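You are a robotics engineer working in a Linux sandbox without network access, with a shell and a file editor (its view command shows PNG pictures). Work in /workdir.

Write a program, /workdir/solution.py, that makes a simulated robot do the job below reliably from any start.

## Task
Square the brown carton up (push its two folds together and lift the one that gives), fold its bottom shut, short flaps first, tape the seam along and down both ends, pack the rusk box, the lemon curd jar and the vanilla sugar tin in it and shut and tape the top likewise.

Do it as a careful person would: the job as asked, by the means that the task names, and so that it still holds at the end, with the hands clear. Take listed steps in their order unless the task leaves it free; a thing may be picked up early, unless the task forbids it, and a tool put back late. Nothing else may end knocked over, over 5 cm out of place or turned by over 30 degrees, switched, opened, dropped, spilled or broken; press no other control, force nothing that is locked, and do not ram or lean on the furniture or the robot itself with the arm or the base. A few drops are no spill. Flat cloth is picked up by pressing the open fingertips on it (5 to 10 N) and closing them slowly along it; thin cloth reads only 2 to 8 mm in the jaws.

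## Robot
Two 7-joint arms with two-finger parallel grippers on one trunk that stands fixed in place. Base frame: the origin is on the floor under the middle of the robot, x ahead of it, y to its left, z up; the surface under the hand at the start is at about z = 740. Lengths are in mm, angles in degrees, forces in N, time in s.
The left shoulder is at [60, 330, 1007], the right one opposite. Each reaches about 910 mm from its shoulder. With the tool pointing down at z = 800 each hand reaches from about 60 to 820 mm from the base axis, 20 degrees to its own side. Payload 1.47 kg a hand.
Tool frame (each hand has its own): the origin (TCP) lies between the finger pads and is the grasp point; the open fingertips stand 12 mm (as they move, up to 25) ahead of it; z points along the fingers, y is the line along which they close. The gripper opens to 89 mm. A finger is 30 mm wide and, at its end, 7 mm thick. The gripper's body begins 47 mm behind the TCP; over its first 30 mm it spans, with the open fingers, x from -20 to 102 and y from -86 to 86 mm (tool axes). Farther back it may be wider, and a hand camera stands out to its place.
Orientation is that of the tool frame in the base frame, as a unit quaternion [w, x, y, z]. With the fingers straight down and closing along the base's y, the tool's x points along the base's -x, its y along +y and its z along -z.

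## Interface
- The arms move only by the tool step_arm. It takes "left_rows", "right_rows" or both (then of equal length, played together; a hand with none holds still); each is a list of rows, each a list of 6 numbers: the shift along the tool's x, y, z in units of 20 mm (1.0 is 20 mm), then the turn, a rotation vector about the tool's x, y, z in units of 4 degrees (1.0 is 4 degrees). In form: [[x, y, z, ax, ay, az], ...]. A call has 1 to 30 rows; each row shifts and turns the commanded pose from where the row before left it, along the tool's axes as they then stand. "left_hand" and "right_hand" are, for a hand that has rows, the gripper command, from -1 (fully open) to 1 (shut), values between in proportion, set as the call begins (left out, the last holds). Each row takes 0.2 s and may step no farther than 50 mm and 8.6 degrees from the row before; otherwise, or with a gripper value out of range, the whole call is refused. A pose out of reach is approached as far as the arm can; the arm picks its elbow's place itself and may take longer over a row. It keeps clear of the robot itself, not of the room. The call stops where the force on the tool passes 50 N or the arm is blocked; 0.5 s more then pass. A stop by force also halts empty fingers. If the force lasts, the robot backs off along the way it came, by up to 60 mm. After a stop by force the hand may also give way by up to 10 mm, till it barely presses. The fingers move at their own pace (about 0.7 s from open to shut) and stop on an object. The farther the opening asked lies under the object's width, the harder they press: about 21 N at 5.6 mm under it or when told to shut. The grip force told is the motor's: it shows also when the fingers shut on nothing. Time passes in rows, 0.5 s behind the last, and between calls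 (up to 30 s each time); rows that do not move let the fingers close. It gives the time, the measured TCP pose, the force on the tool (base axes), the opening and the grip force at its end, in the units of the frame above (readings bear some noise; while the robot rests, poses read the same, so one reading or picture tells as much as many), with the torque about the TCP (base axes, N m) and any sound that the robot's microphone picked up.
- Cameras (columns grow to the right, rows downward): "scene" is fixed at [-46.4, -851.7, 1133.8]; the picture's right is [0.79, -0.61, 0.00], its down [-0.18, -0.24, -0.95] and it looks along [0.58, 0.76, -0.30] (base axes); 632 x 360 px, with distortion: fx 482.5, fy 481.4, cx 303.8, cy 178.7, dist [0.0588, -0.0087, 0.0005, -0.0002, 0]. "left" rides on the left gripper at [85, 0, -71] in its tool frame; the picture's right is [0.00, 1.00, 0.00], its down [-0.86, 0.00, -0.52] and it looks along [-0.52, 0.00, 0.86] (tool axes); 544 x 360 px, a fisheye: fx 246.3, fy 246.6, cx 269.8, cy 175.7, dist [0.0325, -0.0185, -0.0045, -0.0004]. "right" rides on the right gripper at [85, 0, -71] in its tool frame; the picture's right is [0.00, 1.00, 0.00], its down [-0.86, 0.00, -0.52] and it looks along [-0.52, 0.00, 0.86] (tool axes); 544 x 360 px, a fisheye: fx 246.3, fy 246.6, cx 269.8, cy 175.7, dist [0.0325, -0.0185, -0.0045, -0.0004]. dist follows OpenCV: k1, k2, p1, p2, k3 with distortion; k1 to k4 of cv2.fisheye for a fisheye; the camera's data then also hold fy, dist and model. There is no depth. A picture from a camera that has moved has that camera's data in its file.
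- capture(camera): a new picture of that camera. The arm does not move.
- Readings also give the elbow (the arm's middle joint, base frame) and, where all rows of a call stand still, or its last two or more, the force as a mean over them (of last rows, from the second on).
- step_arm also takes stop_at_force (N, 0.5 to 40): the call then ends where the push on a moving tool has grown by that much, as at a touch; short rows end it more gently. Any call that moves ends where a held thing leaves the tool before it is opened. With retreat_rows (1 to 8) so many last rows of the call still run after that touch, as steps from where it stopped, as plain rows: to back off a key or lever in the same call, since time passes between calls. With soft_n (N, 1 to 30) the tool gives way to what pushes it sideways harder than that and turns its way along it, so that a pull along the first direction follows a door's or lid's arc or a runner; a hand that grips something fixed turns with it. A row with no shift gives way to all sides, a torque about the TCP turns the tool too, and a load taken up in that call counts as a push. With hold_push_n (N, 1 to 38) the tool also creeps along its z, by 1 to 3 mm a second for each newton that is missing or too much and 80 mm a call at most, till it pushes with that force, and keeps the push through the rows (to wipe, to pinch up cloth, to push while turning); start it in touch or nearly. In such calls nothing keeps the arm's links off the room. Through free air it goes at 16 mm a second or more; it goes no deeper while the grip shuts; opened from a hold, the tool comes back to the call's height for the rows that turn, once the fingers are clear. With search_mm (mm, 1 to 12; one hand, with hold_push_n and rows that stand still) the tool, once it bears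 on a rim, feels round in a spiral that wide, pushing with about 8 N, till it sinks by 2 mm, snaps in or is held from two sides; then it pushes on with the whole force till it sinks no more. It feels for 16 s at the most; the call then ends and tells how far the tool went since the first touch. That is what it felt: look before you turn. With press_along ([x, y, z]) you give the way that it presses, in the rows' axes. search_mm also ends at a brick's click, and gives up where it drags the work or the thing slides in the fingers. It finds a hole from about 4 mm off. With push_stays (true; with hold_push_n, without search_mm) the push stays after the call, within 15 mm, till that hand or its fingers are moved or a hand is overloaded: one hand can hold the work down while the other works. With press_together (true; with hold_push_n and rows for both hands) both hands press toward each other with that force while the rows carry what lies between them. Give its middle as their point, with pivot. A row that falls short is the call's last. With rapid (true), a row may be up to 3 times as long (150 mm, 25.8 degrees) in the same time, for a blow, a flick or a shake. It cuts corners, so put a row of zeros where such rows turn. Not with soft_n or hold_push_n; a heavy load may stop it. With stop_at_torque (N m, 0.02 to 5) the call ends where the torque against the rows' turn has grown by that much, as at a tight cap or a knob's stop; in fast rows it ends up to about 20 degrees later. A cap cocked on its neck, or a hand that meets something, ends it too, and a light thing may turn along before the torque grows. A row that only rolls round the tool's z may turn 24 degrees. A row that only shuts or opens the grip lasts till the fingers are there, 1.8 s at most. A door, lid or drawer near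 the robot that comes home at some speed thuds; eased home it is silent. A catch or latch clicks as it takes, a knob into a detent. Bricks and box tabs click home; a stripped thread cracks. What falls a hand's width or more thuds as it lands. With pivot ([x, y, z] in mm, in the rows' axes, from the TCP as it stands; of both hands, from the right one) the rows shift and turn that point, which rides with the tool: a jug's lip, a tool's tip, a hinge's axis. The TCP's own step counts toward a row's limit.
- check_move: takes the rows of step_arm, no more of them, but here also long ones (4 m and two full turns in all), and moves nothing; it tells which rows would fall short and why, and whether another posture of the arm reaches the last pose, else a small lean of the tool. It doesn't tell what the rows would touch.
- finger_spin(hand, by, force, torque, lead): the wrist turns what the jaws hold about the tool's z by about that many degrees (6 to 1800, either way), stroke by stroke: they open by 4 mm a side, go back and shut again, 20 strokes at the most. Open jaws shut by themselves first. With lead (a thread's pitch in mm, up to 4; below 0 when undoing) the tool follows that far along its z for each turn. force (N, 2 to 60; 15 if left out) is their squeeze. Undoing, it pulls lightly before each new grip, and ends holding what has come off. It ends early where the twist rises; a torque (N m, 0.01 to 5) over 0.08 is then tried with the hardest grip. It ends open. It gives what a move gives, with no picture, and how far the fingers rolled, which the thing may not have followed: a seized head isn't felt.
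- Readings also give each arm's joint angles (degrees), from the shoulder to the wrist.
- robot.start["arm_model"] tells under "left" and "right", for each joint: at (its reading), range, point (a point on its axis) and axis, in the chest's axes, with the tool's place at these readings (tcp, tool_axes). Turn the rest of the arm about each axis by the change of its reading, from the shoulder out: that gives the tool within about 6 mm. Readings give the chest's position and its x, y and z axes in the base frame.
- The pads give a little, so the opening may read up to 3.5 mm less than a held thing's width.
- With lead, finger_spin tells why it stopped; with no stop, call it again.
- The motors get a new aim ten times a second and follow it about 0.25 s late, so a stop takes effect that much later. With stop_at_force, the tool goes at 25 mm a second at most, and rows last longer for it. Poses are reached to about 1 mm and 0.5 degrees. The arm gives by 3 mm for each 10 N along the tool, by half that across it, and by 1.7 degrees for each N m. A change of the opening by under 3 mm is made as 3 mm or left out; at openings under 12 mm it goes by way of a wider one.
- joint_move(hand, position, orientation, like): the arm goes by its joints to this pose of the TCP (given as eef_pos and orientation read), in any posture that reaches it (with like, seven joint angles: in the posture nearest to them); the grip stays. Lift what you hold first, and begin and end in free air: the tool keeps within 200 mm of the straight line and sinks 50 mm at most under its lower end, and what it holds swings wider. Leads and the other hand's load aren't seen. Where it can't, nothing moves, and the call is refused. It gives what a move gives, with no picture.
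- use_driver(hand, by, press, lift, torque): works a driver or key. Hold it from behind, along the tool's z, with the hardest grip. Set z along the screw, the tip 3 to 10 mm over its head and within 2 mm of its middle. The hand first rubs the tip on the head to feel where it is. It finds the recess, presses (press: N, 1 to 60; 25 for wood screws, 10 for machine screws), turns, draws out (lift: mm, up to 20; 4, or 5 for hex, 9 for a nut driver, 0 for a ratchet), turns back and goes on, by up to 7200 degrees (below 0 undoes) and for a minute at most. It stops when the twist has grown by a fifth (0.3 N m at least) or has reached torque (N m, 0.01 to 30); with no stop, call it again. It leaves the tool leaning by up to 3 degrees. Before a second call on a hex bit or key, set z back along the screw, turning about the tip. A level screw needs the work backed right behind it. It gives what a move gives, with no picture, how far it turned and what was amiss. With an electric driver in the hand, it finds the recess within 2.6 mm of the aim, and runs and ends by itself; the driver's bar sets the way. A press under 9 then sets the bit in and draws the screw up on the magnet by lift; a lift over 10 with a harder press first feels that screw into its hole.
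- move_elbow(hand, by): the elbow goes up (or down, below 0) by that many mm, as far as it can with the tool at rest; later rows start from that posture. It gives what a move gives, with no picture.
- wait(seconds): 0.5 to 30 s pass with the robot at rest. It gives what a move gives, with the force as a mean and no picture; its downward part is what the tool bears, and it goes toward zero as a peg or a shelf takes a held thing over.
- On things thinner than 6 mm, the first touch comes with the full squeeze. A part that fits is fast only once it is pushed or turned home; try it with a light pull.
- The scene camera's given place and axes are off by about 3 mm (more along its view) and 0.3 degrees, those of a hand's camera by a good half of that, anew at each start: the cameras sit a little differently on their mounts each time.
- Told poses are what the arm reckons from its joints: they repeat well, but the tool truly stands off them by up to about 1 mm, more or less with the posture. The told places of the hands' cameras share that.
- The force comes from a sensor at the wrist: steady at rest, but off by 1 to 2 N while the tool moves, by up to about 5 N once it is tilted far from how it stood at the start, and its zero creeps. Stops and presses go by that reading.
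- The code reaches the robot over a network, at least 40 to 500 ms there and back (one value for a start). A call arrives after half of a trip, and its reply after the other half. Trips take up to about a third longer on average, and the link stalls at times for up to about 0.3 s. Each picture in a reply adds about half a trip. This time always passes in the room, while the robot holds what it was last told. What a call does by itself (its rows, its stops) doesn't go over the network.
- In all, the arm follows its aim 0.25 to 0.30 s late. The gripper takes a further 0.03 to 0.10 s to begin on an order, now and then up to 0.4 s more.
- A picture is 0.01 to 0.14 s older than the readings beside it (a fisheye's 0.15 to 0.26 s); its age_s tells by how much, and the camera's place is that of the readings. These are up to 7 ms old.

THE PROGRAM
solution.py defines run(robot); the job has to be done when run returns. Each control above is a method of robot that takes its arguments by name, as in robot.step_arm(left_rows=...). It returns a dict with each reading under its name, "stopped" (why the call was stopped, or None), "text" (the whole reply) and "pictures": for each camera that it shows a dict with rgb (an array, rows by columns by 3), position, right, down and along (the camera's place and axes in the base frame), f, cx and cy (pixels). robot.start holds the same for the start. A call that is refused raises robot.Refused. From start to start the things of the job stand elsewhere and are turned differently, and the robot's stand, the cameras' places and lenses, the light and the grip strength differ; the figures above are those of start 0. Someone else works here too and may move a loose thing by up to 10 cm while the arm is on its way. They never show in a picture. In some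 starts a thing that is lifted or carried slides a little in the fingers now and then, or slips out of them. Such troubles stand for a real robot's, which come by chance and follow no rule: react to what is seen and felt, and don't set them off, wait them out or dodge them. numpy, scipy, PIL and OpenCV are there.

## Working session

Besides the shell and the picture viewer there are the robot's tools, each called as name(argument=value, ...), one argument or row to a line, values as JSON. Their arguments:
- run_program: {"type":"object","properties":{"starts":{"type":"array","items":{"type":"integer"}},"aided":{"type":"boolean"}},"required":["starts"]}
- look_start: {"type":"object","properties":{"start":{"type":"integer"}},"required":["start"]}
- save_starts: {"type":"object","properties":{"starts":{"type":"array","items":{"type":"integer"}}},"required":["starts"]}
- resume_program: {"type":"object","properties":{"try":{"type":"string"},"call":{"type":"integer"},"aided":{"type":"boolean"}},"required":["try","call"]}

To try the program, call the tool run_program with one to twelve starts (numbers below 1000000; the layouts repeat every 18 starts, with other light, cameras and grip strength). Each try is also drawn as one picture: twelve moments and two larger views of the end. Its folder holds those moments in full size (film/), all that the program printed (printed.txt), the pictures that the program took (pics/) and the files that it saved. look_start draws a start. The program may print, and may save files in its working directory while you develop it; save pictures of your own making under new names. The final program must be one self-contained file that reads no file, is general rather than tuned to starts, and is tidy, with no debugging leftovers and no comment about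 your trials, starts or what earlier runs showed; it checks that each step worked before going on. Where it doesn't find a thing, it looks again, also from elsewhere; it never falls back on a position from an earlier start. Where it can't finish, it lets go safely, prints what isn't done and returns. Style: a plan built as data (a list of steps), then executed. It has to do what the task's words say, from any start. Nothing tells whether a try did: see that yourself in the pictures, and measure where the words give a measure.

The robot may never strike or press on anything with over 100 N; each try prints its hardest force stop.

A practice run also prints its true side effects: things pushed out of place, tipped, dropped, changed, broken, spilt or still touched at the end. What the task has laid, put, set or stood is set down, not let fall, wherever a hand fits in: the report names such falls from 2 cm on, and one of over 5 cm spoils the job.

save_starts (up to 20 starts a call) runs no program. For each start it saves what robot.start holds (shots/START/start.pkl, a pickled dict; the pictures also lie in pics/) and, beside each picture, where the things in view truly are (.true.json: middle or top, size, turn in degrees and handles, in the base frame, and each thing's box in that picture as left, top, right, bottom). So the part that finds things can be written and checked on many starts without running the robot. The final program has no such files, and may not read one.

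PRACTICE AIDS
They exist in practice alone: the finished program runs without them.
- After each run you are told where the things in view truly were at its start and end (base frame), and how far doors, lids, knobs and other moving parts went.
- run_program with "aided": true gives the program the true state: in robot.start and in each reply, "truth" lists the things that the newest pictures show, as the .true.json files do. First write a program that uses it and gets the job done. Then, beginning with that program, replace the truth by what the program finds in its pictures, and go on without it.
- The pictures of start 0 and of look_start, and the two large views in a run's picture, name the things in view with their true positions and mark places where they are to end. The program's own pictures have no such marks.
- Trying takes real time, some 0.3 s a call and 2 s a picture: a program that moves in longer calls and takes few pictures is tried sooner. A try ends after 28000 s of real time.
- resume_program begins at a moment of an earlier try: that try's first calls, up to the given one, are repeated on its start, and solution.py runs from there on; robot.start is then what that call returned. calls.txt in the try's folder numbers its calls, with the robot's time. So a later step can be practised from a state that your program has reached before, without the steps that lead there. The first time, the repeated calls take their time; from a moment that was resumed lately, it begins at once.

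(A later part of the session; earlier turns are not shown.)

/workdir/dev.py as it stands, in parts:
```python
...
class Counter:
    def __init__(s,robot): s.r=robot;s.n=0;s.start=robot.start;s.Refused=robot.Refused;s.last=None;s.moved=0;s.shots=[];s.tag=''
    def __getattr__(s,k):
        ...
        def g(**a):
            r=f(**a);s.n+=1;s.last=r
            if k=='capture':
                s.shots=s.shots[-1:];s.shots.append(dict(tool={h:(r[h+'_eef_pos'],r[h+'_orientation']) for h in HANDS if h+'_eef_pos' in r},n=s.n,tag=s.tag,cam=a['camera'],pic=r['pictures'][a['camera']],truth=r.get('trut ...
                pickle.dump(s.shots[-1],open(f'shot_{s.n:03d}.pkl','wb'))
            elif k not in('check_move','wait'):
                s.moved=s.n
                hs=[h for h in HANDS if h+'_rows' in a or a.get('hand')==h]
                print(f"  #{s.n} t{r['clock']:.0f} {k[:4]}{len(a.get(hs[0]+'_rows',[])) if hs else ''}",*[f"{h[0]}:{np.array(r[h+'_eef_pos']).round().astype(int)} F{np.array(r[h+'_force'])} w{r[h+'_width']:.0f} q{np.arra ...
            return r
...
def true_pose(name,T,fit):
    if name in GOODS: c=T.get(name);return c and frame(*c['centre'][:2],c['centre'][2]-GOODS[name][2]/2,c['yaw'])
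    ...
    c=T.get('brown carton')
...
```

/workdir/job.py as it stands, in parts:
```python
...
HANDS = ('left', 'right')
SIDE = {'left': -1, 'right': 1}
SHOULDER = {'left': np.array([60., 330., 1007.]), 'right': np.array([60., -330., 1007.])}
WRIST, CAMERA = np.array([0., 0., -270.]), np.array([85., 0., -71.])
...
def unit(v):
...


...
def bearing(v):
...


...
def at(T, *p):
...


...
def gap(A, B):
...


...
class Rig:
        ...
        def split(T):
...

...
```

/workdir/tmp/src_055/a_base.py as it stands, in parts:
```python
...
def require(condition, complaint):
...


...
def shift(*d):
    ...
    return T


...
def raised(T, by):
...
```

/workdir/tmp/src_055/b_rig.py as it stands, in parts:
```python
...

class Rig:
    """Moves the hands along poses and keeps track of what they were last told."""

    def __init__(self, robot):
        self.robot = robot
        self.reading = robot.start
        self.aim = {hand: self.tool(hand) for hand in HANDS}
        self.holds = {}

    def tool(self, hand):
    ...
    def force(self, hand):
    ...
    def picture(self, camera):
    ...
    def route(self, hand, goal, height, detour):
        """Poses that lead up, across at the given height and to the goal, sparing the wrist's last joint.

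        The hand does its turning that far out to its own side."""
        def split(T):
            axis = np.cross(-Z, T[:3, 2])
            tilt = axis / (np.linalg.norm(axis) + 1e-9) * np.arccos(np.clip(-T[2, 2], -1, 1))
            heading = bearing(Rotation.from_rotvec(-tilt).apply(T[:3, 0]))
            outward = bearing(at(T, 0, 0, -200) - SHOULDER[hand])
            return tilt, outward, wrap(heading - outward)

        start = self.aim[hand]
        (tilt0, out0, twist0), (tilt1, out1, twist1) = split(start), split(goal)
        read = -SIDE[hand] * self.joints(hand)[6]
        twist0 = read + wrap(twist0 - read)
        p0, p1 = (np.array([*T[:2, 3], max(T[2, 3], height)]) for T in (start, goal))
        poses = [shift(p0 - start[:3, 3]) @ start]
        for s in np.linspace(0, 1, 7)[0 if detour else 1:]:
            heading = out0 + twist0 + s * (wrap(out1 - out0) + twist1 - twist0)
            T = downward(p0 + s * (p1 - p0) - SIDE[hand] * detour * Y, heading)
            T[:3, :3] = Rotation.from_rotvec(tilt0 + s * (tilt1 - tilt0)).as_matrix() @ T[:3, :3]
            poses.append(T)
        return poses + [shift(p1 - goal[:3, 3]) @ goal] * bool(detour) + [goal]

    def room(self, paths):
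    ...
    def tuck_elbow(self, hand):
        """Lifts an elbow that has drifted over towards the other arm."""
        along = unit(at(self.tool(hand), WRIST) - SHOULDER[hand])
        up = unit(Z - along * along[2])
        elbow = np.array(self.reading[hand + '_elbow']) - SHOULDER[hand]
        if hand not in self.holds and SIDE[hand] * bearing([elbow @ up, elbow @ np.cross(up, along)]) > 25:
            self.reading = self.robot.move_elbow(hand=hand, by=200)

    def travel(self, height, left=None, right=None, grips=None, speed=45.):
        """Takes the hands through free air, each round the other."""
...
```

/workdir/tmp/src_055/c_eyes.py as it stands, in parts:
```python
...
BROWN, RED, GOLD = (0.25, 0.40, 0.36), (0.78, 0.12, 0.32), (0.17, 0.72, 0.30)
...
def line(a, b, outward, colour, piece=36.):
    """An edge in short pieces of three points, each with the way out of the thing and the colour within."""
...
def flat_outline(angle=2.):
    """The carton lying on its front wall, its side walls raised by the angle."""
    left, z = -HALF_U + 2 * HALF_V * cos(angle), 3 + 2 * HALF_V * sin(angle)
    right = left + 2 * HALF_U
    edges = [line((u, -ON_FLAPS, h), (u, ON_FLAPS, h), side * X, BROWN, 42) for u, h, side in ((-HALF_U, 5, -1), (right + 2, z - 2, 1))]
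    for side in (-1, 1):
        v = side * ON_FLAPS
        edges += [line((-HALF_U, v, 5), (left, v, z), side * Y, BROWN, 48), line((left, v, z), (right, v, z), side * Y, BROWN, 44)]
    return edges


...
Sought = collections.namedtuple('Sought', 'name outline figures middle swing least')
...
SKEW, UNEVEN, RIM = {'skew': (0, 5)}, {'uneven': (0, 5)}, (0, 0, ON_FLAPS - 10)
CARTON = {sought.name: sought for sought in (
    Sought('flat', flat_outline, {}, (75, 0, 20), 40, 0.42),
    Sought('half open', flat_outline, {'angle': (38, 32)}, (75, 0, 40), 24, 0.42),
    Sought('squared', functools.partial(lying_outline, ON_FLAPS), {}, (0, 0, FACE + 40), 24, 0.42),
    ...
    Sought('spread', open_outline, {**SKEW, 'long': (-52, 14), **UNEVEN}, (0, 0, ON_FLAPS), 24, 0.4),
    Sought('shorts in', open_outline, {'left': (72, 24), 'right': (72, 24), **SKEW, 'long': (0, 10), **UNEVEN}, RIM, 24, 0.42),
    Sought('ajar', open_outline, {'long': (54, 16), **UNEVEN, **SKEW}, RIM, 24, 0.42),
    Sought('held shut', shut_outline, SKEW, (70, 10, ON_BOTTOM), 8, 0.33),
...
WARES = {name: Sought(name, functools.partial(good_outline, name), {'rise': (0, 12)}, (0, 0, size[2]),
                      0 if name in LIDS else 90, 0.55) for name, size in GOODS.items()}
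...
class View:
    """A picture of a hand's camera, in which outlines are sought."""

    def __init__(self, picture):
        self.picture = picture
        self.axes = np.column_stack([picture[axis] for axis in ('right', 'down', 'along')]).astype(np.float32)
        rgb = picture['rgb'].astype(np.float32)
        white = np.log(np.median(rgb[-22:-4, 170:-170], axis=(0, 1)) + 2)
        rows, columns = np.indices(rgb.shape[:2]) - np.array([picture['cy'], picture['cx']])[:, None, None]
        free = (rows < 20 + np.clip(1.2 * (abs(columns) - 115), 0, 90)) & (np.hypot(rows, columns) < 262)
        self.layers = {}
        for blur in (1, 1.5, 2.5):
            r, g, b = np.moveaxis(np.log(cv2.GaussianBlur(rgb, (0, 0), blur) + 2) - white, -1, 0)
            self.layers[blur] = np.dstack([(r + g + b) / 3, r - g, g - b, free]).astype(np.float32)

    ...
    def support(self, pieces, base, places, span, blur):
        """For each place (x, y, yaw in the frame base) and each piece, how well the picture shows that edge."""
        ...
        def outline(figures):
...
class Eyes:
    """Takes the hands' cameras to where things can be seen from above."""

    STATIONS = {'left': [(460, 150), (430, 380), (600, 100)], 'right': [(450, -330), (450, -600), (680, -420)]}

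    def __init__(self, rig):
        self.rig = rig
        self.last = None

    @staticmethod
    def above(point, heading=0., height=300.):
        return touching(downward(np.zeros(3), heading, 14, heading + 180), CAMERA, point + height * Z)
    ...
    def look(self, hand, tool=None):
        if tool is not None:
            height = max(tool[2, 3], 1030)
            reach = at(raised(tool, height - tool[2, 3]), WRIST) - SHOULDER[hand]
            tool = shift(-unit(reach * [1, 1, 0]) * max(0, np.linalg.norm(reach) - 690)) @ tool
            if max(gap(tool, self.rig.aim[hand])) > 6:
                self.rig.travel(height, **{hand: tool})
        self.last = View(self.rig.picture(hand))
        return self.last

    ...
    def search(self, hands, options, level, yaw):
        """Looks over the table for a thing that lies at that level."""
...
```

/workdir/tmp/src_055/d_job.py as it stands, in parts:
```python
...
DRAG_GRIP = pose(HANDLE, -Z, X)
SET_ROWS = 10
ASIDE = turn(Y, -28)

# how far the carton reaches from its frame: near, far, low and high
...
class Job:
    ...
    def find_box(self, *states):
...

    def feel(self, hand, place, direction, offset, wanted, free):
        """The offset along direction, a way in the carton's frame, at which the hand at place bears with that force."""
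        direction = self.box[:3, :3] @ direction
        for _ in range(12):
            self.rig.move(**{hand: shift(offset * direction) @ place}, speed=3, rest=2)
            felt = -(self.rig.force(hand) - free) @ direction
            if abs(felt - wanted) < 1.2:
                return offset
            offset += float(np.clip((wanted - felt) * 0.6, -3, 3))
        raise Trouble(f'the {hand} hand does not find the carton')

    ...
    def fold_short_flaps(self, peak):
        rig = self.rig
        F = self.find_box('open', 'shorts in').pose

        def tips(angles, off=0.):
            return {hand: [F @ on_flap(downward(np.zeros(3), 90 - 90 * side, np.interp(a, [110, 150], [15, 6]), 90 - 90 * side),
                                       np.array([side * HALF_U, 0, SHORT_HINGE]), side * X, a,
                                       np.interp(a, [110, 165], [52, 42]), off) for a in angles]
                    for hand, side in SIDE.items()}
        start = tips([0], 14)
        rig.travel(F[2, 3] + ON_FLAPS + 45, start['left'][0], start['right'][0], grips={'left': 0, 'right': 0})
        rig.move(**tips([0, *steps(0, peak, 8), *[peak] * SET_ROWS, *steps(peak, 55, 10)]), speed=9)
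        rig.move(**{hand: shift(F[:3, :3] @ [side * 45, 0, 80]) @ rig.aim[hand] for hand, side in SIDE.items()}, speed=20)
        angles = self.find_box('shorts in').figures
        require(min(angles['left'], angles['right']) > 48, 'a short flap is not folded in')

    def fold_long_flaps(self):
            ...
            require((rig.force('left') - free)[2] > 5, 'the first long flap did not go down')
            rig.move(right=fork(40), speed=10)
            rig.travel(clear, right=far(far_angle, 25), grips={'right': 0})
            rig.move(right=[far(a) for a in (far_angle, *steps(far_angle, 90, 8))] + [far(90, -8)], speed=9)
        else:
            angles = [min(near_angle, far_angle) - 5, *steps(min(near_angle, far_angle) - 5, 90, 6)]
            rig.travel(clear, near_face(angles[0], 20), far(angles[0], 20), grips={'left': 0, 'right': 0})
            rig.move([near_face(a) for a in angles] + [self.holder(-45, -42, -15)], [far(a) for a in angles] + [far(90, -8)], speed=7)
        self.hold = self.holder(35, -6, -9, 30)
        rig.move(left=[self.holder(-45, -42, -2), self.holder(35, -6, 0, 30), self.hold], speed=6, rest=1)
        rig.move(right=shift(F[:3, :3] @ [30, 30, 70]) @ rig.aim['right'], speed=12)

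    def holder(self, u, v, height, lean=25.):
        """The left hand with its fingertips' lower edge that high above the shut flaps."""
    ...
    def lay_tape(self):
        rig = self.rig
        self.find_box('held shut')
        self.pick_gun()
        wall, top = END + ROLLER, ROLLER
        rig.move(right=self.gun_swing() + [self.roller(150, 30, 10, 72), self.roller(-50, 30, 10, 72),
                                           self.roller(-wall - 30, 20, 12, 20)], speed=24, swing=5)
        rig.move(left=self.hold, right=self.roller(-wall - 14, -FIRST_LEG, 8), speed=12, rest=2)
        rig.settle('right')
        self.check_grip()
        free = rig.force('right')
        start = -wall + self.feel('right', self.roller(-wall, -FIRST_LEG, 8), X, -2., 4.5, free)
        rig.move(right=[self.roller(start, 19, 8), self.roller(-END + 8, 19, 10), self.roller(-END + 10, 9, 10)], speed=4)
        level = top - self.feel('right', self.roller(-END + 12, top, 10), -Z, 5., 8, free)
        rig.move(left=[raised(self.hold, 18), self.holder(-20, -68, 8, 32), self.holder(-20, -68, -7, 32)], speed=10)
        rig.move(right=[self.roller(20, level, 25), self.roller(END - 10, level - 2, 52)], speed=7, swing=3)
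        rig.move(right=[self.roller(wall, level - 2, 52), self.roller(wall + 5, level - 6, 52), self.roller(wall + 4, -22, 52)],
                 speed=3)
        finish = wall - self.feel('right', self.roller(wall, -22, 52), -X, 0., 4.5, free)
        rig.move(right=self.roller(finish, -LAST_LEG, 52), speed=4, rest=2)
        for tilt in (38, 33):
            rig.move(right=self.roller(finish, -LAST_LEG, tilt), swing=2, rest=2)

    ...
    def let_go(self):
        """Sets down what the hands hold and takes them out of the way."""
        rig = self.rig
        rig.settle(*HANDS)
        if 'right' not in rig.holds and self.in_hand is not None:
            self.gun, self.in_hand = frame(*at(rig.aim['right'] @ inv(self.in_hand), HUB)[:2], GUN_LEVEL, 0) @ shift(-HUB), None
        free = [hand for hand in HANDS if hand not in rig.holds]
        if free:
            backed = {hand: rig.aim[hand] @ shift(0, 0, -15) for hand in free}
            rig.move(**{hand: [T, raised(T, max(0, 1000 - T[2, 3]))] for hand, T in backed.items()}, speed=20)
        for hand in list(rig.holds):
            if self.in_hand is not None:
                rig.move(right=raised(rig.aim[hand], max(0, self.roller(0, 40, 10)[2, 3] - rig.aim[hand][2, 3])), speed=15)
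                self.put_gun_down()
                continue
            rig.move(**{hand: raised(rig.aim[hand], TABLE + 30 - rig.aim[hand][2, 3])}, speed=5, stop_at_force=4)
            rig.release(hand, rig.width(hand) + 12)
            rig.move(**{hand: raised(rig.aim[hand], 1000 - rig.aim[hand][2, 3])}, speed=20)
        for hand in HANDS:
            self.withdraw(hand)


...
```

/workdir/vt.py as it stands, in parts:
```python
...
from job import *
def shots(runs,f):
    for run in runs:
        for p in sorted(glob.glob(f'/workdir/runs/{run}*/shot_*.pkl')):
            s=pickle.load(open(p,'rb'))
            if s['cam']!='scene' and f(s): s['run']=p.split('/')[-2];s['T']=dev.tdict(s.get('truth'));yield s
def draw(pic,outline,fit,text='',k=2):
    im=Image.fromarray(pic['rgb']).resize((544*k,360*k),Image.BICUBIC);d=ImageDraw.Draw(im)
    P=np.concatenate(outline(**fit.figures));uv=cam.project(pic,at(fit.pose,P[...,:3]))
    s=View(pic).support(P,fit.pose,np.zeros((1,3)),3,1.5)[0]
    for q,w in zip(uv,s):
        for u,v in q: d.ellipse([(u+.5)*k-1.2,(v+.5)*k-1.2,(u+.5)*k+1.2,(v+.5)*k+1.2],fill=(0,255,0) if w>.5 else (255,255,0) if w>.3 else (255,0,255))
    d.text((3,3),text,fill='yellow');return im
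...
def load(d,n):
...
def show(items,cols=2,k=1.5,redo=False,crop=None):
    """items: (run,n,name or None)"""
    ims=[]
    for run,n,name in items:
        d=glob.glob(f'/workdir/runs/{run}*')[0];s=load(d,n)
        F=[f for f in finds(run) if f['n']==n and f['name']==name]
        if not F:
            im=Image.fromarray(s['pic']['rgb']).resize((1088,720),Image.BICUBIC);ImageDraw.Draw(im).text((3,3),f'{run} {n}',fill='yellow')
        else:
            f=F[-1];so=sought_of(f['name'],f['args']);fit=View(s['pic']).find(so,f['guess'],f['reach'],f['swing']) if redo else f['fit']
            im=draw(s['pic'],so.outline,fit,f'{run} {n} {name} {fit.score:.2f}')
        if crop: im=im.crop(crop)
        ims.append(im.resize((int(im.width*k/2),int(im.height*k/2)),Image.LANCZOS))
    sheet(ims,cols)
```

View /workdir/tmp/v.png

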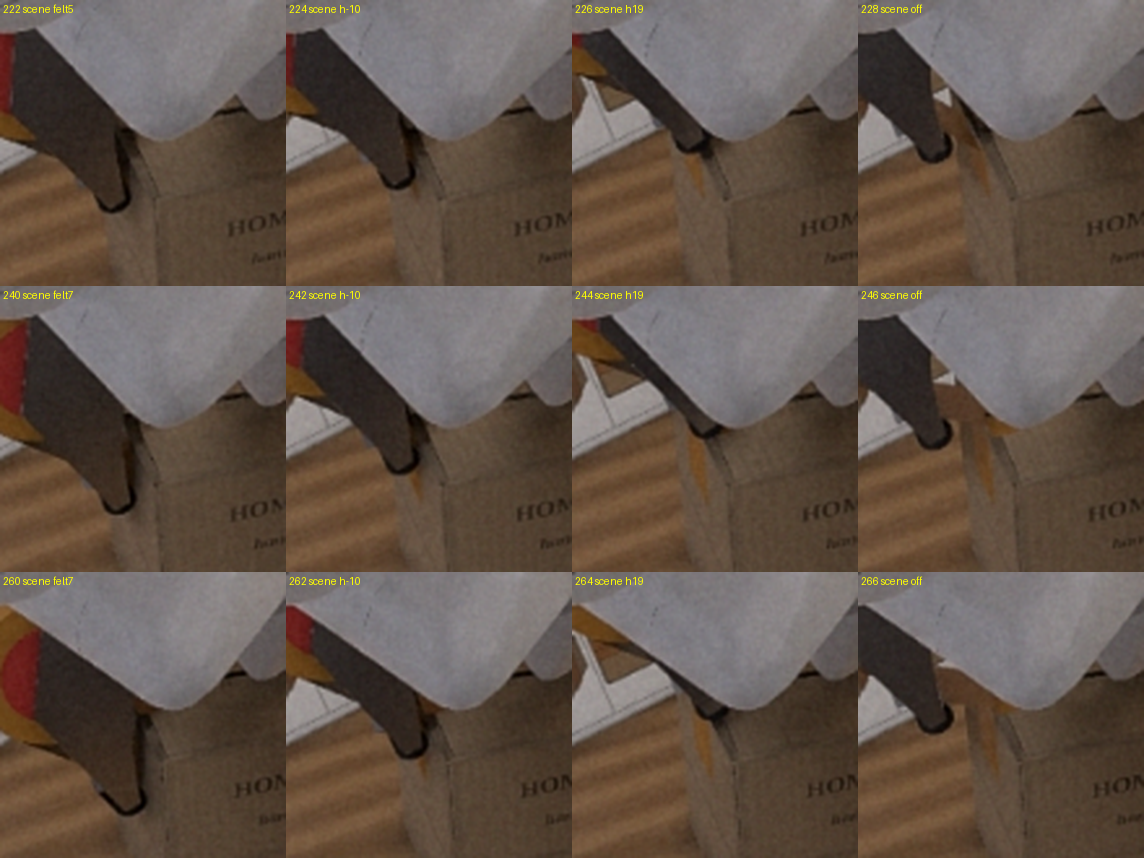

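```bash
cd /workdir; sed 's/q\[[^]]*\]//g' runs/057_start1/log.txt | grep -E '#2(1[4-9]|[2-6])' | grep -v SEE | cut -c3-75 | paste - - | head -24;  sed -n '/== step 8 k13/,/TRUE/p' runs/055_start3/log.txt | cut -c1-190 | tail -8; grep -A3 "TROUBLE the right hand fell short by 27" runs/055_start3/log.txt | cut -c1-200 | tail -1; sed -n '/short by 27 mm and 2 degrees\./,/== step/p' runs/055_start3/log.txt | cut -c1-200
```

```text
#214 t459 step13 r:[ 469 -40 1136] F[ 0.1 -0.2 -3.3] w22  	#215 t461 step7 l:[ 416 -200 944] F[0.7 2.4 9.2] w0  r:[ 457 -39 1086] F[
#216 t463 step8 r:[ 455 -54 1088] F[ 0.1 2. -2.8] w22  	#217 t464 step3 r:[ 455 -56 1089] F[ 0.5 2.8 -3.4] w22  
#218 t466 step3 r:[ 455 -57 1089] F[ 0.4 3.6 -2.9] w22  	#219 t467 step3 r:[ 454 -58 1089] F[ 0.9 3.9 -2.9] w22  
#220 t468 step3 r:[ 454 -60 1089] F[ 0.9 4.4 -2.5] w22  	#221 t470 step3 r:[ 454 -60 1089] F[ 0.9 4.5 -2.9] w22  
#223 t472 step7 r:[ 454 -60 1109] F[ 1.1 4. -3.4] w22  	#225 t475 step10 r:[ 453 -62 1138] F[ 0.2 0.2 -3.2] w22  
#227 t477 step6 r:[ 460 -33 1137] F[ 0.1 -0.1 -3.4] w22  	#229 t480 step8 l:[ 415 -201 944] F[0.5 0.4 8.7] w0  r:[ 458 -39 1074] F[
#230 t482 step9 r:[ 454 -56 1074] F[ 0.6 1.8 -3.3] w22  	#231 t484 step3 r:[ 454 -59 1074] F[ 1. 3.4 -3.2] w22  
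#232 t485 step3 r:[ 453 -60 1074] F[ 1.1 4.2 -3.4] w22  	#233 t486 step3 r:[ 453 -62 1074] F[ 1.1 5. -3.6] w22  
#234 t488 step3 r:[ 453 -63 1075] F[ 1.2 5.6 -3.3] w22  	#235 t489 step3 r:[ 452 -64 1074] F[ 1.6 5.8 -3.7] w22  
#236 t490 step3 r:[ 452 -65 1074] F[ 1.8 5.9 -3.8] w22  	#237 t492 step3 r:[ 452 -66 1075] F[ 1.6 6.1 -3.9] w22  
#238 t493 step3 r:[ 452 -66 1075] F[ 1.6 6.1 -4. ] w22  	#239 t494 step3 r:[ 451 -67 1075] F[ 1.9 6.6 -2.8] w22  
#241 t498 step11 r:[ 452 -68 1109] F[ 1.5 6.5 -3.7] w22  	#243 t501 step10 r:[ 450 -71 1137] F[ 0.2 0. -3.5] w22  
#245 t503 step7 r:[ 460 -34 1137] F[-0.1 0. -3.3] w22  	#247 t506 step9 l:[ 425 -208 944] F[ 0.2 4.6 12.4] w0  
#248 t508 step9 l:[ 425 -208 944] F[ 0.4 4.2 12.5] w0  r:[ 458 -40 1058] 	#249 t511 step8 r:[ 454 -57 1059] F[ 0.2 0.1 -3.1] w22  
#250 t512 step3 r:[ 454 -60 1059] F[ 0.2 0.7 -3.3] w22  	#251 t514 step3 r:[ 453 -62 1059] F[ 0.6 2.5 -3.3] w22  
#252 t515 step3 r:[ 452 -65 1059] F[ 1.4 3.8 -3.4] w22  	#253 t516 step3 r:[ 452 -66 1059] F[ 1.2 4.4 -3.3] w22  
#254 t518 step3 r:[ 452 -68 1059] F[ 1.7 5.4 -3. ] w22  	#255 t519 step3 r:[ 451 -69 1059] F[ 1.7 5.7 -3.1] w22  
#256 t520 step3 r:[ 451 -70 1059] F[ 1.8 5.8 -3.2] w22  	#257 t522 step3 r:[ 451 -70 1059] F[ 1.6 5.9 -3.1] w22  
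#258 t523 step3 r:[ 451 -72 1059] F[ 1.6 6.5 -3.6] w22  	#259 t524 step3 r:[ 450 -73 1059] F[ 1.6 6.8 -3.7] w22  
#261 t528 step15 r:[ 450 -73 1109] F[ 1.7 6.5 -4. ] w22  	#263 t531 step10 r:[ 449 -75 1138] F[-0.1 -0.2 -3.1] w22  
#265 t534 step8 r:[ 460 -34 1138] F[ 0.2 -0.2 -3.3] w22  	
  #200 t483 step3 r:[ 456 -50 1059] F[ 0.1 2.2 -3.7] w22 q[ 43 33 -36 66 43 124 24] 
  #201 t484 step3 r:[ 455 -51 1059] F[ 0.5 2.5 -3.8] w22 q[ 43 33 -36 67 43 124 24] 
  #202 t486 step3 r:[ 455 -52 1059] F[ 0.5 2.9 -3.9] w22 q[ 43 33 -36 67 43 124 24] 
  #203 t487 step3 r:[ 456 -53 1059] F[ 0.2 3.3 -3.9] w22 q[ 43 33 -36 67 43 124 24] 
   ! hands 40 at row 28/29 gun-left 23 at 26
  #204 t491 step29 r:[ 455 -54 1115] F[ 0.3 2.4 -2.8] w22 q[ 37 35 -34 54 47 132 30] 
TROUBLE the right hand fell short by 27 mm and 2 degrees | [1050, 266, 59, 235] n about the tool's z of: [40.0, 0.0] chest position: [-0.2, 0.2, 1006.9] chest axes: [[1.0, 0.0, 0.0001], [0.0
   TRUE [353.0, -166.0, 866.0] -101.0 90 bBf=90 btf=2 bw=88 fBf=90 ftf=-0 lBf=90 ltf=0 lw=92 rw=92 rusk box:[457.0, 310.0, 770.0]-50.0,0 lemon curd jar:[379.0, 264.0, 772.0]-53.0,0 vanilla s
Could not tape the bottom seam and both ends: the right hand fell short by 27 mm and 2 degrees.
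Could not tape the bottom seam and both ends: the right hand fell short by 27 mm and 2 degrees.
  #207 t493 step4 l:[ 414 -194 993] F[-0.2 0.1 -0.4] w0 q[ 167 -71 -79 112 -101 68 -77] 
While letting go: the left hand fell short by 7 mm and 1 degrees.
  #208 t494 step2 l:[ 408 -187 1004] F[-0.5 0. -0.5] w0 q[166 -70 -78 114 -99 69 -76] 
  #209 t496 step3 r:[ 455 -54 1159] F[ 0. -0.1 -3.8] w22 q[ 28 41 -29 34 55 142 41] 
   ! hands 19 at row 2/42 gun-left 1 at 6
  #210 t504 step30 r:[ 556 -452 931] F[ 0.2 0.5 -3.2] w22 q[ 21 4 -39 122 18 46 -30] 
  #211 t507 step12 r:[ 645 -491 802] F[ 0.6 0.7 -3.3] w22 q[ 8 31 -25 117 118 26 -124] 
  #214 t511 step12 r:[ 644 -492 768] F[-0.1 1.1 -1.5] w22 q[ 7 36 -25 115 124 28 -129] stopped in row 11 (right hand): the force on the tool changed by as much as was asked; the
  #215 t513 step1 r:[ 644 -492 768] F[0.5 0.8 1. ] w44 q[ 7 36 -25 115 124 28 -129] 
  #216 t514 step2 r:[ 644 -491 838] F[0.2 0.9 0.5] w44 q[ 8 26 -25 118 110 23 -117] 
  #217 t520 step26 l:[ 400 500 1029] F[-0.4 -0.1 -0.6] w0 q[ 75 -75 -54 120 -57 111 26] 
  #218 t523 step12 r:[ 400 -500 1030] F[-0.1 1. 0.7] w44 q[ 1 -21 -23 126 -9 74 -19] 
== step 6 k14 (resume call 218) have the tape gun at hand
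```

```bash
cd /workdir && grep -E "l:\[|== step" runs/055_start3/log.txt | sed -n '/step 7 k7/,/step 6 k14/p' | sed 's/F\[[^]]*\]//; s/ r:.*//' | cut -c1-90 | paste - - | cut -c1-190; cat arms.py | head -40; grep -n "def " kin.py dry.py
```

```text
== step 7 k7 (resume call 100) fold the long bottom flaps	  #105 t254 step30 l:[ 379 -4 1040]  w0 q[134 -72 -60 127 -63 76 -29]
  #106 t257 step13 l:[ 351 -115 1035]  w0 q[154 -72 -66 120 -76 74 -83]	  #107 t260 step11 l:[ 351 -114 1019]  w0 q[153 -73 -68 122 -78 72 -83]
  #108 t261 step4 l:[ 351 -114 1015]  w0 q[153 -74 -68 123 -78 72 -82] 	  #109 t263 step3 l:[ 351 -114 1014]  w0 q[153 -74 -68 123 -79 72 -82] 
  #110 t264 step3 l:[ 351 -114 1014]  w0 q[153 -74 -68 123 -79 72 -82] 	  #111 t270 step27 l:[ 397 -116 944]  w0 q[ 151 -73 -80 128 -100 64 -72] 
  #115 t284 step21 l:[ 418 -201 944]  w0 q[ 169 -70 -86 113 -106 65 -68] 	== step 8 k8 (resume call 116) tape the bottom seam and both ends
  #132 t323 step9 l:[ 418 -202 944]  w0 q[ 169 -70 -86 113 -107 64 -68]	  #143 t344 step12 l:[ 370 -139 945]  w0 q[ 155 -70 -81 130 -106 62 -68] 
== step 9 k9 (resume call 151) put the tape gun down	  #153 t379 step10 l:[ 405 -15 1056]  w0 q[133 -76 -59 132 -79 72 -94] 
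== step 10 k10 (resume call 159) have the tape gun out of the way	== step 11 k11 (resume call 159) check the tape on the bottom
  #160 t395 step3 l:[ 428 85 1055]  w0 q[ 118 -86 -55 137 -74 76 -107] 	  #164 t408 step26 l:[ 418 100 1030]  w0 q[108 -42 -55 127 -46 75 58]
  #171 t413 step2 l:[ 414 101 1045]  w0 q[107 -42 -53 126 -45 77 57]	  #172 t416 step14 l:[ 400 500 1029]  w0 q[ 71 -71 -56 120 -55 107 24] 
== step 7 k12 (resume call 173) fold the long bottom flaps	  #177 t433 step27 l:[ 398 -115 973]  w0 q[151 -76 -75 126 -96 67 -81]
  #178 t436 step9 l:[ 405 -115 944]  w0 q[ 151 -77 -79 128 -101 64 -79]	  #179 t440 step21 l:[ 420 -202 945]  w0 q[ 168 -74 -85 113 -107 65 -74] 
== step 8 k13 (resume call 180) tape the bottom seam and both ends	  #196 t477 step9 l:[ 420 -203 944]  w0 q[ 168 -74 -85 113 -107 64 -74]
  #207 t493 step4 l:[ 414 -194 993]  w0 q[ 167 -71 -79 112 -101 68 -77] 	  #208 t494 step2 l:[ 408 -187 1004]  w0 q[166 -70 -78 114 -99 69 -76] 
  #217 t520 step26 l:[ 400 500 1029]  w0 q[ 75 -75 -54 120 -57 111 26] 	== step 6 k14 (resume call 218) have the tape gun at hand
"""arms.py run : least distance between the arms' links in the logged states"""
import sys,re,pickle,numpy as np,kin
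st=pickle.load(open('/workdir/shots/0/start.pkl','rb'));A={h[0]:kin.Arm(st,h) for h in('left','right')}
def chain(h,q):
    T,P,ax=A[h].fk(np.array(q,float));W=T[:3,3]-270*T[:3,2];e=P[3].copy()
    pts=[np.array([60,330*(1 if h=='l' else -1),1007.]),e,P[5],W,T[:3,3]-100*T[:3,2]]
    return np.vstack([np.linspace(a,b,12) for a,b in zip(pts,pts[1:])])
if __name__=='__main__':
  for run in sys.argv[1:]:
    import glob
    q={};step=''
    for l in open(glob.glob(f'/workdir/runs/{run}*/log.txt')[0]):
        if l.startswith('=='): step=l.strip()[3:60]
        for h,v in re.findall(r'([lr]):\[[^q]*q\[([^\]]*)\]',l): q[h]=[int(x) for x in v.split()]
        if len(q)==2 and l.startswith('  #'):
            D=np.linalg.norm(chain('l',q['l'])[:,None]-chain('r',q['r'])[None],axis=-1);i,j=np.unravel_index(D.argmin(),D.shape)
            if D.min()<190: print(run,step,l.split()[0],round(D.min()),'L',round(i/12,1),'R',round(j/12,1))
kin.py:3:    def __init__(s,start,h):
kin.py:10:    def fk(s,q):
kin.py:17:    def ik(s,T,q,it=60,lift=0):
dry.py:6:def boxdist(P,T,half):
dry.py:11:    def __init__(s,n):
dry.py:17:    def __init__(s,job): s.job=job
dry.py:18:    def find(s,sought,guess,reach,swing):
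dry.py:29:def twist(h,T,q):
dry.py:33:def links(h,T,swivel):
dry.py:37:def armgap(T):
dry.py:39:def dry(n,plan,only=None):
dry.py:41:    def bent(a,b,c): bend(a,b,c);job.spread=b<-50
dry.py:48:    def travel(*a,**k):
dry.py:53:    def note(kind,val,limit):
dry.py:58:    def play(paths,grips,**o):
```

```bash
cd /workdir && for r in 054_start3 054_start16 055_start1 055_start3; do echo "## $r"; grep -E "l:\[|== step" runs/$r/log.txt | grep -B1 -E "== step" | grep -o -E "(== step [0-9]+|l:\[[^]]*\]|q\[[^]]*\])" | awk '/^l:/{l=$0;getline;q=$0;next} /^==/{if(q!=p)printf "%s%s<%s ",l,q,$3;p=q}' | sed 's/  */ /g; s/\[ /[/g' | cut -c1-900; echo; done; python arms.py 055_start3 | awk '{print $(NF-5),$(NF-4),$(NF-2),$NF}' | tr '\n' ';' | cut -c1-700; cat kin.py
```

```text
## 054_start3
l:[400 500 1029]q[-13 -19 -12 126 -4 74 -23]<1 l:[450 68 924]q[17 -3 10 131 26 45 10]<3 l:[450 148 964]q[-14 -12 24 134 40 59 79]<4 l:[483 -13 924]q[0 28 20 106 58 75 93]<5 l:[445 -49 1052]q[12 6 30 100 10 68 119]<6 l:[420 -180 944]q[56 13 -4 123 -26 5 -103]<7 l:[372 -121 945]q[51 1 0 140 -28 -3 -108]<8 l:[413 1 1056]q[60 -23 -19 138 10 29 -157]<13 l:[489 -18 918]q[41 36 -32 96 73 98 93]<16 l:[488 -14 888]q[36 38 -22 89 58 93 95]<17 l:[318 -121 988]q[54 -9 5 136 12 23 -44]<18 l:[418 -169 949]q[45 23 16 92 -19 58 61]<19 l:[396 500 1030]q[10 -24 -31 126 -12 75 -15]<20 l:[400 500 1030]q[10 -23 -31 126 -12 74 -16]<21 l:[303 -129 990]q[51 -9 11 136 10 22 -38]<22 l:[428 -46 978]q[26 4 16 113 13 55 118]<23 l:[406 -197 870]q[85 26 -28 123 3 -5 -117]<24 l:[350 -136 870]q[114 20 -52 142 3 -13 -113]<25 l:[369 -8 983]q[106 -41 -59 147 -66 32 -86]<30 

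## 054_start16
l:[400 500 1030]q[-16 -19 -9 126 -3 73 -24]<1 l:[449 -123 923]q[19 19 29 108 7 41 41]<3 l:[450 -47 965]q[9 4 29 120 32 42 106]<4 l:[482 -134 926]q[0 40 38 96 52 59 104]<5 l:[444 -171 1052]q[25 26 32 76 -3 70 136]<6 l:[417 -317 944]q[51 34 12 90 -42 21 -87]<7 l:[369 -260 945]q[51 21 10 110 -50 12 -81]<8 l:[406 -137 1054]q[23 -4 29 122 13 26 -145]<13 l:[488 -140 918]q[17 41 16 85 58 73 108]<16 l:[487 -136 890]q[25 46 8 75 48 79 112]<17 l:[316 -245 988]q[44 12 22 112 -9 25 -20]<18 l:[400 502 1030]q[-7 -20 -17 126 -6 73 -22]<19 l:[400 500 1030]q[-7 -20 -17 126 -6 73 -21]<21 

## 055_start1
l:[400 499 1030]q[-1 -21 -22 126 -8 74 -19]<1 l:[400 499 1030]q[-1 -20 -22 125 -8 74 -19]<2 l:[400 500 1030]q[-1 -21 -22 126 -8 74 -19]<2 l:[450 -20 923]q[26 6 12 122 22 42 22]<3 l:[444 58 964]q[6 -8 19 132 39 49 92]<4 l:[495 84 925]q[-5 27 12 106 54 86 88]<5 l:[460 89 1051]q[8 -7 15 112 17 71 101]<6 l:[416 -198 944]q[62 15 -8 119 -30 6 -97]<8 l:[367 -136 944]q[60 3 -10 136 -48 -1 -86]<9 l:[404 -12 1055]q[66 -24 -22 139 2 27 -146]<10 l:[401 500 1030]q[-1 -20 -22 125 -7 74 -20]<7 l:[416 -200 944]q[77 16 -20 121 10 4 -134]<8 l:[369 -133 945]q[102 3 -51 137 -36 -1 -95]<9 l:[402 -8 1057]q[102 -40 -53 137 -42 36 -114]<10 l:[417 110 1030]q[53 -22 -16 131 -15 58 33]<12 l:[498 78 920]q[147 -41 -130 102 31 77 106]<13 l:[498 84 919]q[45 41 -49 90 63 110 85]<14 l:[346 100 989]q[69 -49 -37 158 -19 37 -45]<15 l:[399 501 1028]q[38 -35 -51 125 -27 80 -2]<15 l:[399 499 1030]q[41 -36 -52 124 -28 81 -1]<1

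## 055_start3
l:[400 500 1030]q[40 -36 -52 124 -28 81 -1]<1 l:[449 68 924]q[77 -5 -49 132 20 44 14]<3 l:[448 148 964]q[55 -16 -39 136 23 50 92]<4 l:[494 84 924]q[143 -36 -129 108 37 73 98]<5 l:[460 89 1051]q[109 -30 -70 112 -16 70 127]<6 l:[418 -201 944]q[169 -70 -86 113 -106 65 -68]<8 l:[370 -139 945]q[155 -70 -81 130 -106 62 -68]<9 l:[405 -15 1056]q[133 -76 -59 132 -79 72 -94]<10 l:[400 500 1029]q[71 -71 -56 120 -55 107 24]<7 l:[420 -202 945]q[168 -74 -85 113 -107 65 -74]<8 l:[400 500 1029]q[75 -75 -54 120 -57 111 26]<6 l:[418 -207 944]q[169 -78 -83 112 -109 68 -75]<8 l:[400 500 1030]q[78 -79 -52 119 -60 116 28]<6 l:[400 500 1030]q[78 -78 -53 119 -59 115 28]<6 l:[400 500 1030]q[78 -79 -53 119 -60 116 28]<6 l:[400 500 1030]q[78 -79 -52 119 -60 115 28]<6 

#95 163 3.9 3.9;#106 188 3.9 3.8;#111 162 3.9 3.9;#112 169 3.9 3.9;#115 166 3.9 3.9;#117 179 3.2 3.9;#118 176 3.2 3.9;#132 186 1.9 3.9;#140 189 3.7 3.9;#179 164 3.9 3.9;#181 181 3.2 3.9;#195 172 2.9 1.2;#196 158 2.9 1.2;#199 157 2.9 1.2;#200 162 2.9 1.2;#201 161 2.9 1.2;#202 161 2.9 1.2;#203 161 2.9 1.2;#204 177 2.9 1.2;#207 151 3.2 1.2;#208 154 3.2 1.2;#209 160 3.4 1.2;#224 165 3.9 3.9;#226 180 3.2 3.9;#240 178 1.9 3.9;#243 182 3.6 3.9;#244 179 3.6 3.9;#245 181 3.6 3.9;#246 177 3.6 3.9;#250 180 3.3 1.2;#251 183 3.3 1.2;#252 178 3.4 1.2;
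from core import *
class Arm:
    def __init__(s,start,h):
        m=start['arm_model'][h];s.h=h
        C=shift(start['chest position']);C[:3,:3]=np.array(start['chest axes']).T
        s.q0=np.array(m['at']);s.lim=np.array(m['range']);s.pt=at(C,np.array(m['point']));s.ax=np.array(m['axis'])@C[:3,:3].T
        s.ax/=np.linalg.norm(s.ax,axis=1)[:,None]
        T=shift(m['tcp']);T[:3,:3]=Rot.from_matrix(np.array(m['tool_axes']).T).as_matrix();s.T0=C@T
        s.K=[np.cross(np.eye(3),a) for a in s.ax]
    def fk(s,q):
        R=np.eye(3);t=np.zeros(3);P=np.zeros((7,3));A=np.zeros((7,3))
        for i,a in enumerate(np.radians(q-s.q0)):
            P[i]=R@s.pt[i]+t;A[i]=R@s.ax[i];K=s.K[i]
            R=R@(np.eye(3)+np.sin(a)*K+(1-np.cos(a))*K@K);t=P[i]-R@s.pt[i]
        M=shift(t);M[:3,:3]=R
        return M@s.T0,P,A
    def ik(s,T,q,it=60,lift=0):
        q=np.array(q,float)
        for k in range(it):
            F,P,A=s.fk(q)
            e=np.r_[(T[:3,3]-F[:3,3])/300,Rot.from_matrix(T[:3,:3]@F[:3,:3].T).as_rotvec()]
            if np.linalg.norm(e)<1e-3 and (not lift or k>it-10): break
            J=np.vstack([np.cross(A,F[:3,3]-P).T/300,A.T])
            Ji=J.T@np.linalg.inv(J@J.T+1e-3*np.eye(6));d=Ji@e
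            if lift and k<=it-10:
                gz=np.r_[np.cross(A[:3],P[3]-P[:3])[:,2]/300,np.zeros(4)];d+=(np.eye(7)-Ji@J)@gz*lift
            d*=min(1,0.3/np.abs(d).max())
            q=np.clip(q+np.degrees(d),s.lim[:,0]+2,s.lim[:,1]-2)
        return q,gap(s.fk(q)[0],T)
```

```bash
cd /workdir && cat > sw.py <<'E'
"""sw.py run from to: swivel of both arms along a log"""
import sys,re,glob,numpy as np,arms
from job import *
def swivel(h,q):
    T,P,ax=arms.A[h].fk(np.array(q,float));S=SHOULDER['left' if h=='l' else 'right'];along=unit(T[:3,3]-270*T[:3,2]-S);up=unit(Z-along*along[2]);e=P[3]-S
    return (1 if h=='r' else -1)*bearing([e@up,e@np.cross(up,along)])
if __name__=='__main__':
  for run in sys.argv[1:]:
    print('\n##',run,end='');last={}
    for l in open(glob.glob(f'/workdir/runs/{run}*/log.txt')[0]):
        if l.startswith('== step'): print(f' |{l.split()[2]}:',end='')
        for h,v in re.findall(r'([lr]):\[[^q]*q\[([^\]]*)\]',l):
            s=swivel(h,[int(x) for x in v.split()])
            if abs(s-last.get(h,99))>9: print(f' {h}{s:.0f}',end='');last[h]=s
E
python sw.py 054_start3 055_start1 055_start3 | cut -c1-1100; grep -E "^  #(12[14-9]|13[0-2]|18[14-9]|19[0-6]) " runs/055_start3/log.txt | sed 's/F\[[^]]*\]//g; s/l:.*r:/r:/' | cut -c1-80 | paste - -
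```

```text
## 054_start3 |0: l-5 |1: r-12 r1 r19 |2: r-2 |3: r17 r-3 l5 |4: r12 l-7 r21 |5: r-6 |6: l3 r7 |7: r-10 r20 r2 |8: |9: |10: |11: |12: l-10 |13: |14: r12 |15: l-21 l-7 r-19 l7 r-9 l21 r12 |16: r1 l6 r-22 l17 r30 |17: r-13 r7 l1 r18 |18: l-14 r-11 r-35 l-1 l-11 |19: l1 r-11 l-15 r4 r-6 r4 r-5 |20: |21: l1 |22: l-15 l-1 |23: l12 |24: r11 r-1 |25: |26: |27: |28: |29: l-37 |30: |31: |32: r11 r1 |33:
## 055_start1 |0: l11 r-16 l-10 r-5 r-16 |1: r-48 r-27 r-45 |2: r72 r27 r54 r30 r45 r25 r13 |2: r58 r28 r55 r34 r47 r16 |2: r61 r28 r55 r30 r45 r25 r13 |2: r60 r28 r53 r34 r45 r25 r13 |2: r60 r29 r53 r31 r45 r25 r12 r-11 r-2 l-0 r38 r14 r31 r12 r28 r15 |3: r-10 r-1 r11 r-8 r-27 r2 r24 r83 r27 |4: r-7 r55 r33 |5: r47 r29 |6: |7: r18 r-1 r-15 |8: r50 r28 r-8 r-36 r-10 r-39 r-10 r-20 |9: r-11 l-11 r-33 |10: |11: l-23 r7 l7 r-35 l-9 |7: r2 l0 |8: r23 r9 |9: l-38 r20 |10: |11: l-52 l-7 r-17 |12: r19 l-74 r-7 l-31 r18 r5 |13: l34 r-57 l16 l32 r-32 r78 r31 |14: r7 l1 l-33 r-12 |15: r-46 l-4 l-33 |15: r-11 r-45 l-4 l6 l-35 |15: r-9 r-43 l-5 l7 l-38 |15:
## 055_start3 |0: l22 r-6 l37 l4 l-35 |1: r-37 r-9 r2 r26 |2: r-0 l16 l-4 r-12 |3: l24 r14 r-6 r12 r-14 r-35 r-49 r-27 l14 r-14 l-11 r-1 r-11 |4: l-91 r-51 l-29 r-33 r83 r30 |5: l-9 l-32 r45 r26 |6: |7: l-80 r-2 r-14 |8: r49 r25 r-4 r-37 r-12 r-37 r-15 r-25 r-16 |9: r-28 |10: |11: l-92 r2 l-42 r-40 l-79 |7: r-3 |8: r14 r26 r13 r3 r19 r-10 |6: |7: r15 r-0 |8: r13 r3 r-8 l-90 |6: r4 r24 r-6 |6: r27 r15 r-13 |6: r14 r-15 |6: r12 r-16 |6: r12 r-18
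  #121 t296 step14 r:[ 589 -497 996]  w0 q[ 127 -7 -145 109 2 52 -24] 	  #124 t302 step10 r:[ 646 -492 783]  w44 q[ 114 -52 -125 126 22 -24 -68] 
  #125 t305 step12 r:[ 646 -492 768]  w44 q[ 114 -55 -125 125 24 -25 -72] stoppe	  #126 t307 step1 r:[ 647 -492 769]  w22 q[ 114 -55 -125 125 24 -25 -72] 
  #129 t310 step5 r:[ 647 -491 803]  w22 q[ 112 -49 -123 127 26 -22 -71] 	  #130 t317 step30 r:[ 441 -296 1144]  w22 q[ 140 -14 -137 76 10 124 16] 
  #131 t320 step12 r:[ 470 -43 1137]  w22 q[ 170 -39 -124 54 8 116 55] 	  #132 t323 step9 r:[ 459 -42 1057]  w22 q[ 165 -38 -123 72 7 107 52] 
  #181 t445 step10 r:[ 361 -235 1130]  w0 q[ 37 -41 -8 128 -15 82 43] 	  #184 t451 step14 r:[ 588 -497 992]  w0 q[ 40 13 -63 109 22 55 -38] 
  #187 t456 step10 r:[ 643 -490 784]  w44 q[ 16 36 -35 117 123 32 -125] 	  #188 t457 move0 r:[ 643 -490 784]  w44 q[ 10 34 -28 117 123 29 -127] 
  #189 t460 step12 r:[ 645 -490 768]  w44 q[ 10 37 -28 116 124 30 -128] stopped 	  #190 t461 step1 r:[ 644 -490 768]  w22 q[ 10 36 -28 116 124 30 -128] 
  #193 t465 step5 r:[ 643 -489 802]  w22 q[ 11 31 -28 118 119 28 -124] 	  #194 t472 step30 r:[ 452 -268 1145]  w22 q[ 31 18 -42 70 24 130 3] 
  #195 t474 step11 r:[ 468 -35 1137]  w22 q[ 34 38 -31 44 51 133 34] 	  #196 t477 step9 r:[ 457 -34 1057]  w22 q[ 43 34 -36 64 44 123 26] 
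```

```bash
cd /workdir && python - <<'E'
def sub(p,*pairs):
    s=open(p).read()
    for a,b in pairs:
        assert s.count(a)==1,(s.count(a),a)
        s=s.replace(a,b)
    open(p,'w').write(s)
open('ed.py','w').write('''def sub(p,*pairs):
    s=open(p).read()
    for a,b in pairs:
        assert s.count(a)==1,(s.count(a),a)
        s=s.replace(a,b)
    open(p,'w').write(s)
''')
sub('src/b_rig.py',
('''class Rig:
''','''def in_reach(hand, T, most=700.):
    """T, drawn in towards the shoulder at its height if the arm would have to stretch for it."""
    reach = at(T, WRIST) - SHOULDER[hand]
    spare = np.sqrt(max(most ** 2 - reach[2] ** 2, 0)) - np.linalg.norm(reach[:2])
    return shift(unit(reach * [1, 1, 0]) * min(spare, 0)) @ T


class Rig:
'''),
("        return poses + [shift(p1 - goal[:3, 3]) @ goal] * bool(detour) + [goal]\n",
 "        poses += [shift(p1 - goal[:3, 3]) @ goal] * bool(detour)\n        return [in_reach(hand, T) for T in poses] + [goal]\n"),
('''        """Lifts an elbow that has drifted over towards the other arm."""''','''        """Lifts an elbow that has drifted to one side."""'''),
("hand not in self.holds and SIDE[hand] * bearing([elbow @ up, elbow @ np.cross(up, along)]) > 25:\n            self.reading = self.robot.move_elbow(hand=hand, by=200)",
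 "hand not in self.holds and along[2] < 0.9 and abs(bearing([elbow @ up, elbow @ np.cross(up, along)])) > 18:\n            self.reading = self.robot.move_elbow(hand=hand, by=250)"),
)
sub('src/c_eyes.py',
('''            height = max(tool[2, 3], 1030)
            reach = at(raised(tool, height - tool[2, 3]), WRIST) - SHOULDER[hand]
            tool = shift(-unit(reach * [1, 1, 0]) * max(0, np.linalg.norm(reach) - 690)) @ tool
            if max(gap(tool, self.rig.aim[hand])) > 6:
                self.rig.travel(height, **{hand: tool})
        self.last = View(self.rig.picture(hand))''','''            tool = in_reach(hand, tool, 690)
            if max(gap(tool, self.rig.aim[hand])) > 6:
                self.rig.travel(max(tool[2, 3], 1030), **{hand: tool})
        self.last = View(self.rig.picture(hand), self.rig.width(hand))'''),
("    def __init__(self, picture):","    def __init__(self, picture, opening):"),
("        free = (rows < 20 + np.clip(1.2 * (abs(columns) - 115), 0, 90)) & (np.hypot(rows, columns) < 262)\n",
 "        beside = np.clip(1.2 * (abs(columns) - opening - 26), 0, 90)\n        free = (rows < np.where(abs(columns) < opening - 10, 135, 20 + beside)) & (np.hypot(rows, columns) < 262)\n"),
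("line((left, v, z), (right, v, z), side * Y, BROWN, 44)]\n",
 "line((left, v, z), (right, v, z), side * Y, BROWN, 44)]\n        edges += [line((left - 3 * way, side * 55, z), (left - 3 * way, v, z), way * X, BROWN, 24) for way in (-1, 1)]\n"),
("Sought('flat', flat_outline, {}, (75, 0, 20), 40, 0.42)","Sought('flat', flat_outline, {}, (75, 0, 90), 40, 0.42)"),
("(75, 0, 40), 24, 0.42)","(75, 0, 110), 24, 0.42)"),
("**UNEVEN}, RIM, 24, 0.42),\n    Sought('ajar'","**UNEVEN}, RIM, 24, 0.45),\n    Sought('ajar'"),
("[(460, 150), (430, 380), (600, 100)]","[(440, 130), (430, 380), (600, 100)]"),
)
sub('src/d_job.py',
('''    def feel(self, hand, place, direction, offset, wanted, free):
        """The offset along direction, a way in the carton's frame, at which the hand at place bears with that force."""''',
'''    def feel(self, hand, place, direction, offset, wanted, free, give=0.6):
        """The offset along direction, a way in the carton's frame, at which the hand at place bears with that force.

        Hand and carton are expected to yield by give mm for each newton."""'''),
("            if abs(felt - wanted) < 1.2:\n                return offset\n            offset += float(np.clip((wanted - felt) * 0.6, -3, 3))",
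 "            if abs(felt - wanted) < 0.15 * wanted:\n                return offset\n            offset += float(np.clip(wanted - felt, -4, 4)) * give"),
("X, -2., 4.5, free)","X, 2., WALL_PUSH, free, 1.5)"),
("-X, 0., 4.5, free)","-X, 2., WALL_PUSH, free, 1.5)"),
("-Z, 5., 8, free)","-Z, 4., SEAM_PUSH, free)"),
("SET_ROWS = 10\n","SET_ROWS = 10\nWALL_PUSH, SEAM_PUSH = 7., 10.\n"),
("self.holder(35, -6, -9, 30)","self.holder(35, -6, -11, 30)"),
("self.holder(-20, -68, -7, 32)","self.holder(-20, -68, -10, 32)"),
("        angles = self.find_box('shorts in').figures\n        require(min(angles['left'], angles['right']) > 48, 'a short flap is not folded in')",
 "        angles = self.find_box('shorts in', 'open').figures\n        require(min(angles.get(side, 0) for side in HANDS) > 48, 'a short flap is not folded in')"),
("[T, raised(T, max(0, 1000 - T[2, 3]))]","[T, in_reach(hand, raised(T, max(0, 1000 - T[2, 3])))]"),
)
sub('vt.py',("View(pic).support","View(pic,W(pic)).support"),("View(s['pic']).find","View(s['pic'],W(s['pic'])).find"),("def shots(runs,f):","def W(pic): return pic.get('w',0)\ndef shots(runs,f):"))
sub('dev.py',("pic=r['pictures'][a['camera']],","pic={**r['pictures'][a['camera']],'w':s.w.get(a['camera'],0)},"),
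("r=f(**a);s.n+=1;s.last=r\n","r=f(**a);s.n+=1;s.last=r;s.w.update({h:r[h+'_width'] for h in HANDS if h+'_width' in r})\n"),("s.shots=[];s.tag=''","s.shots=[];s.tag='';s.w={}"))
E
./build.sh; python - <<'E'
from vt import *
import re
def width(run,n,cam):
    w=89
    for l in open(f'/workdir/runs/{run}/log.txt'):
        m=re.match(r'  #(\d+)',l)
        if m and int(m[1])<n:
            k=re.search(cam[0]+r':\[[^w]*w(\d+)',l)
            if k: w=int(k[1])
    return w
for run in ('055_start1','055_start3','055_start9','055_start16'):
    for p in glob.glob(f'runs/{run}/shot_*.pkl'):
        s=pickle.load(open(p,'rb'))
        if s['cam']!='scene': s['pic']['w']=width(run,s['n'],s['cam']);pickle.dump(s,open(p,'wb'))
show([('055_start1',10,'flat'),('055_start1',45,'flat'),('055_start9',7,'vanilla sugar tin'),('055_start1',371,'rusk box'),('055_start1',28,'tape gun'),('055_start1',361,'spread')],cols=3,k=1,redo=True)
s=load('/workdir/runs/055_start1',371);T=dev.true_pose('rusk box',s['T'],None);v=View(s['pic'],72)
for r in range(-15,16,5):
    P=np.concatenate(WARES['rusk box'].outline(rise=r));w=v.support(P,T,np.zeros((1,3)),2,1)[0];print(r,w[:12].mean().round(2),w[12:].mean().round(2))
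E
```

```text
-15 0.45 0.37
-10 0.55 0.32
-5 0.64 0.4
0 0.7 0.33
5 0.64 0.3
10 0.51 0.32
15 0.48 0.3
```

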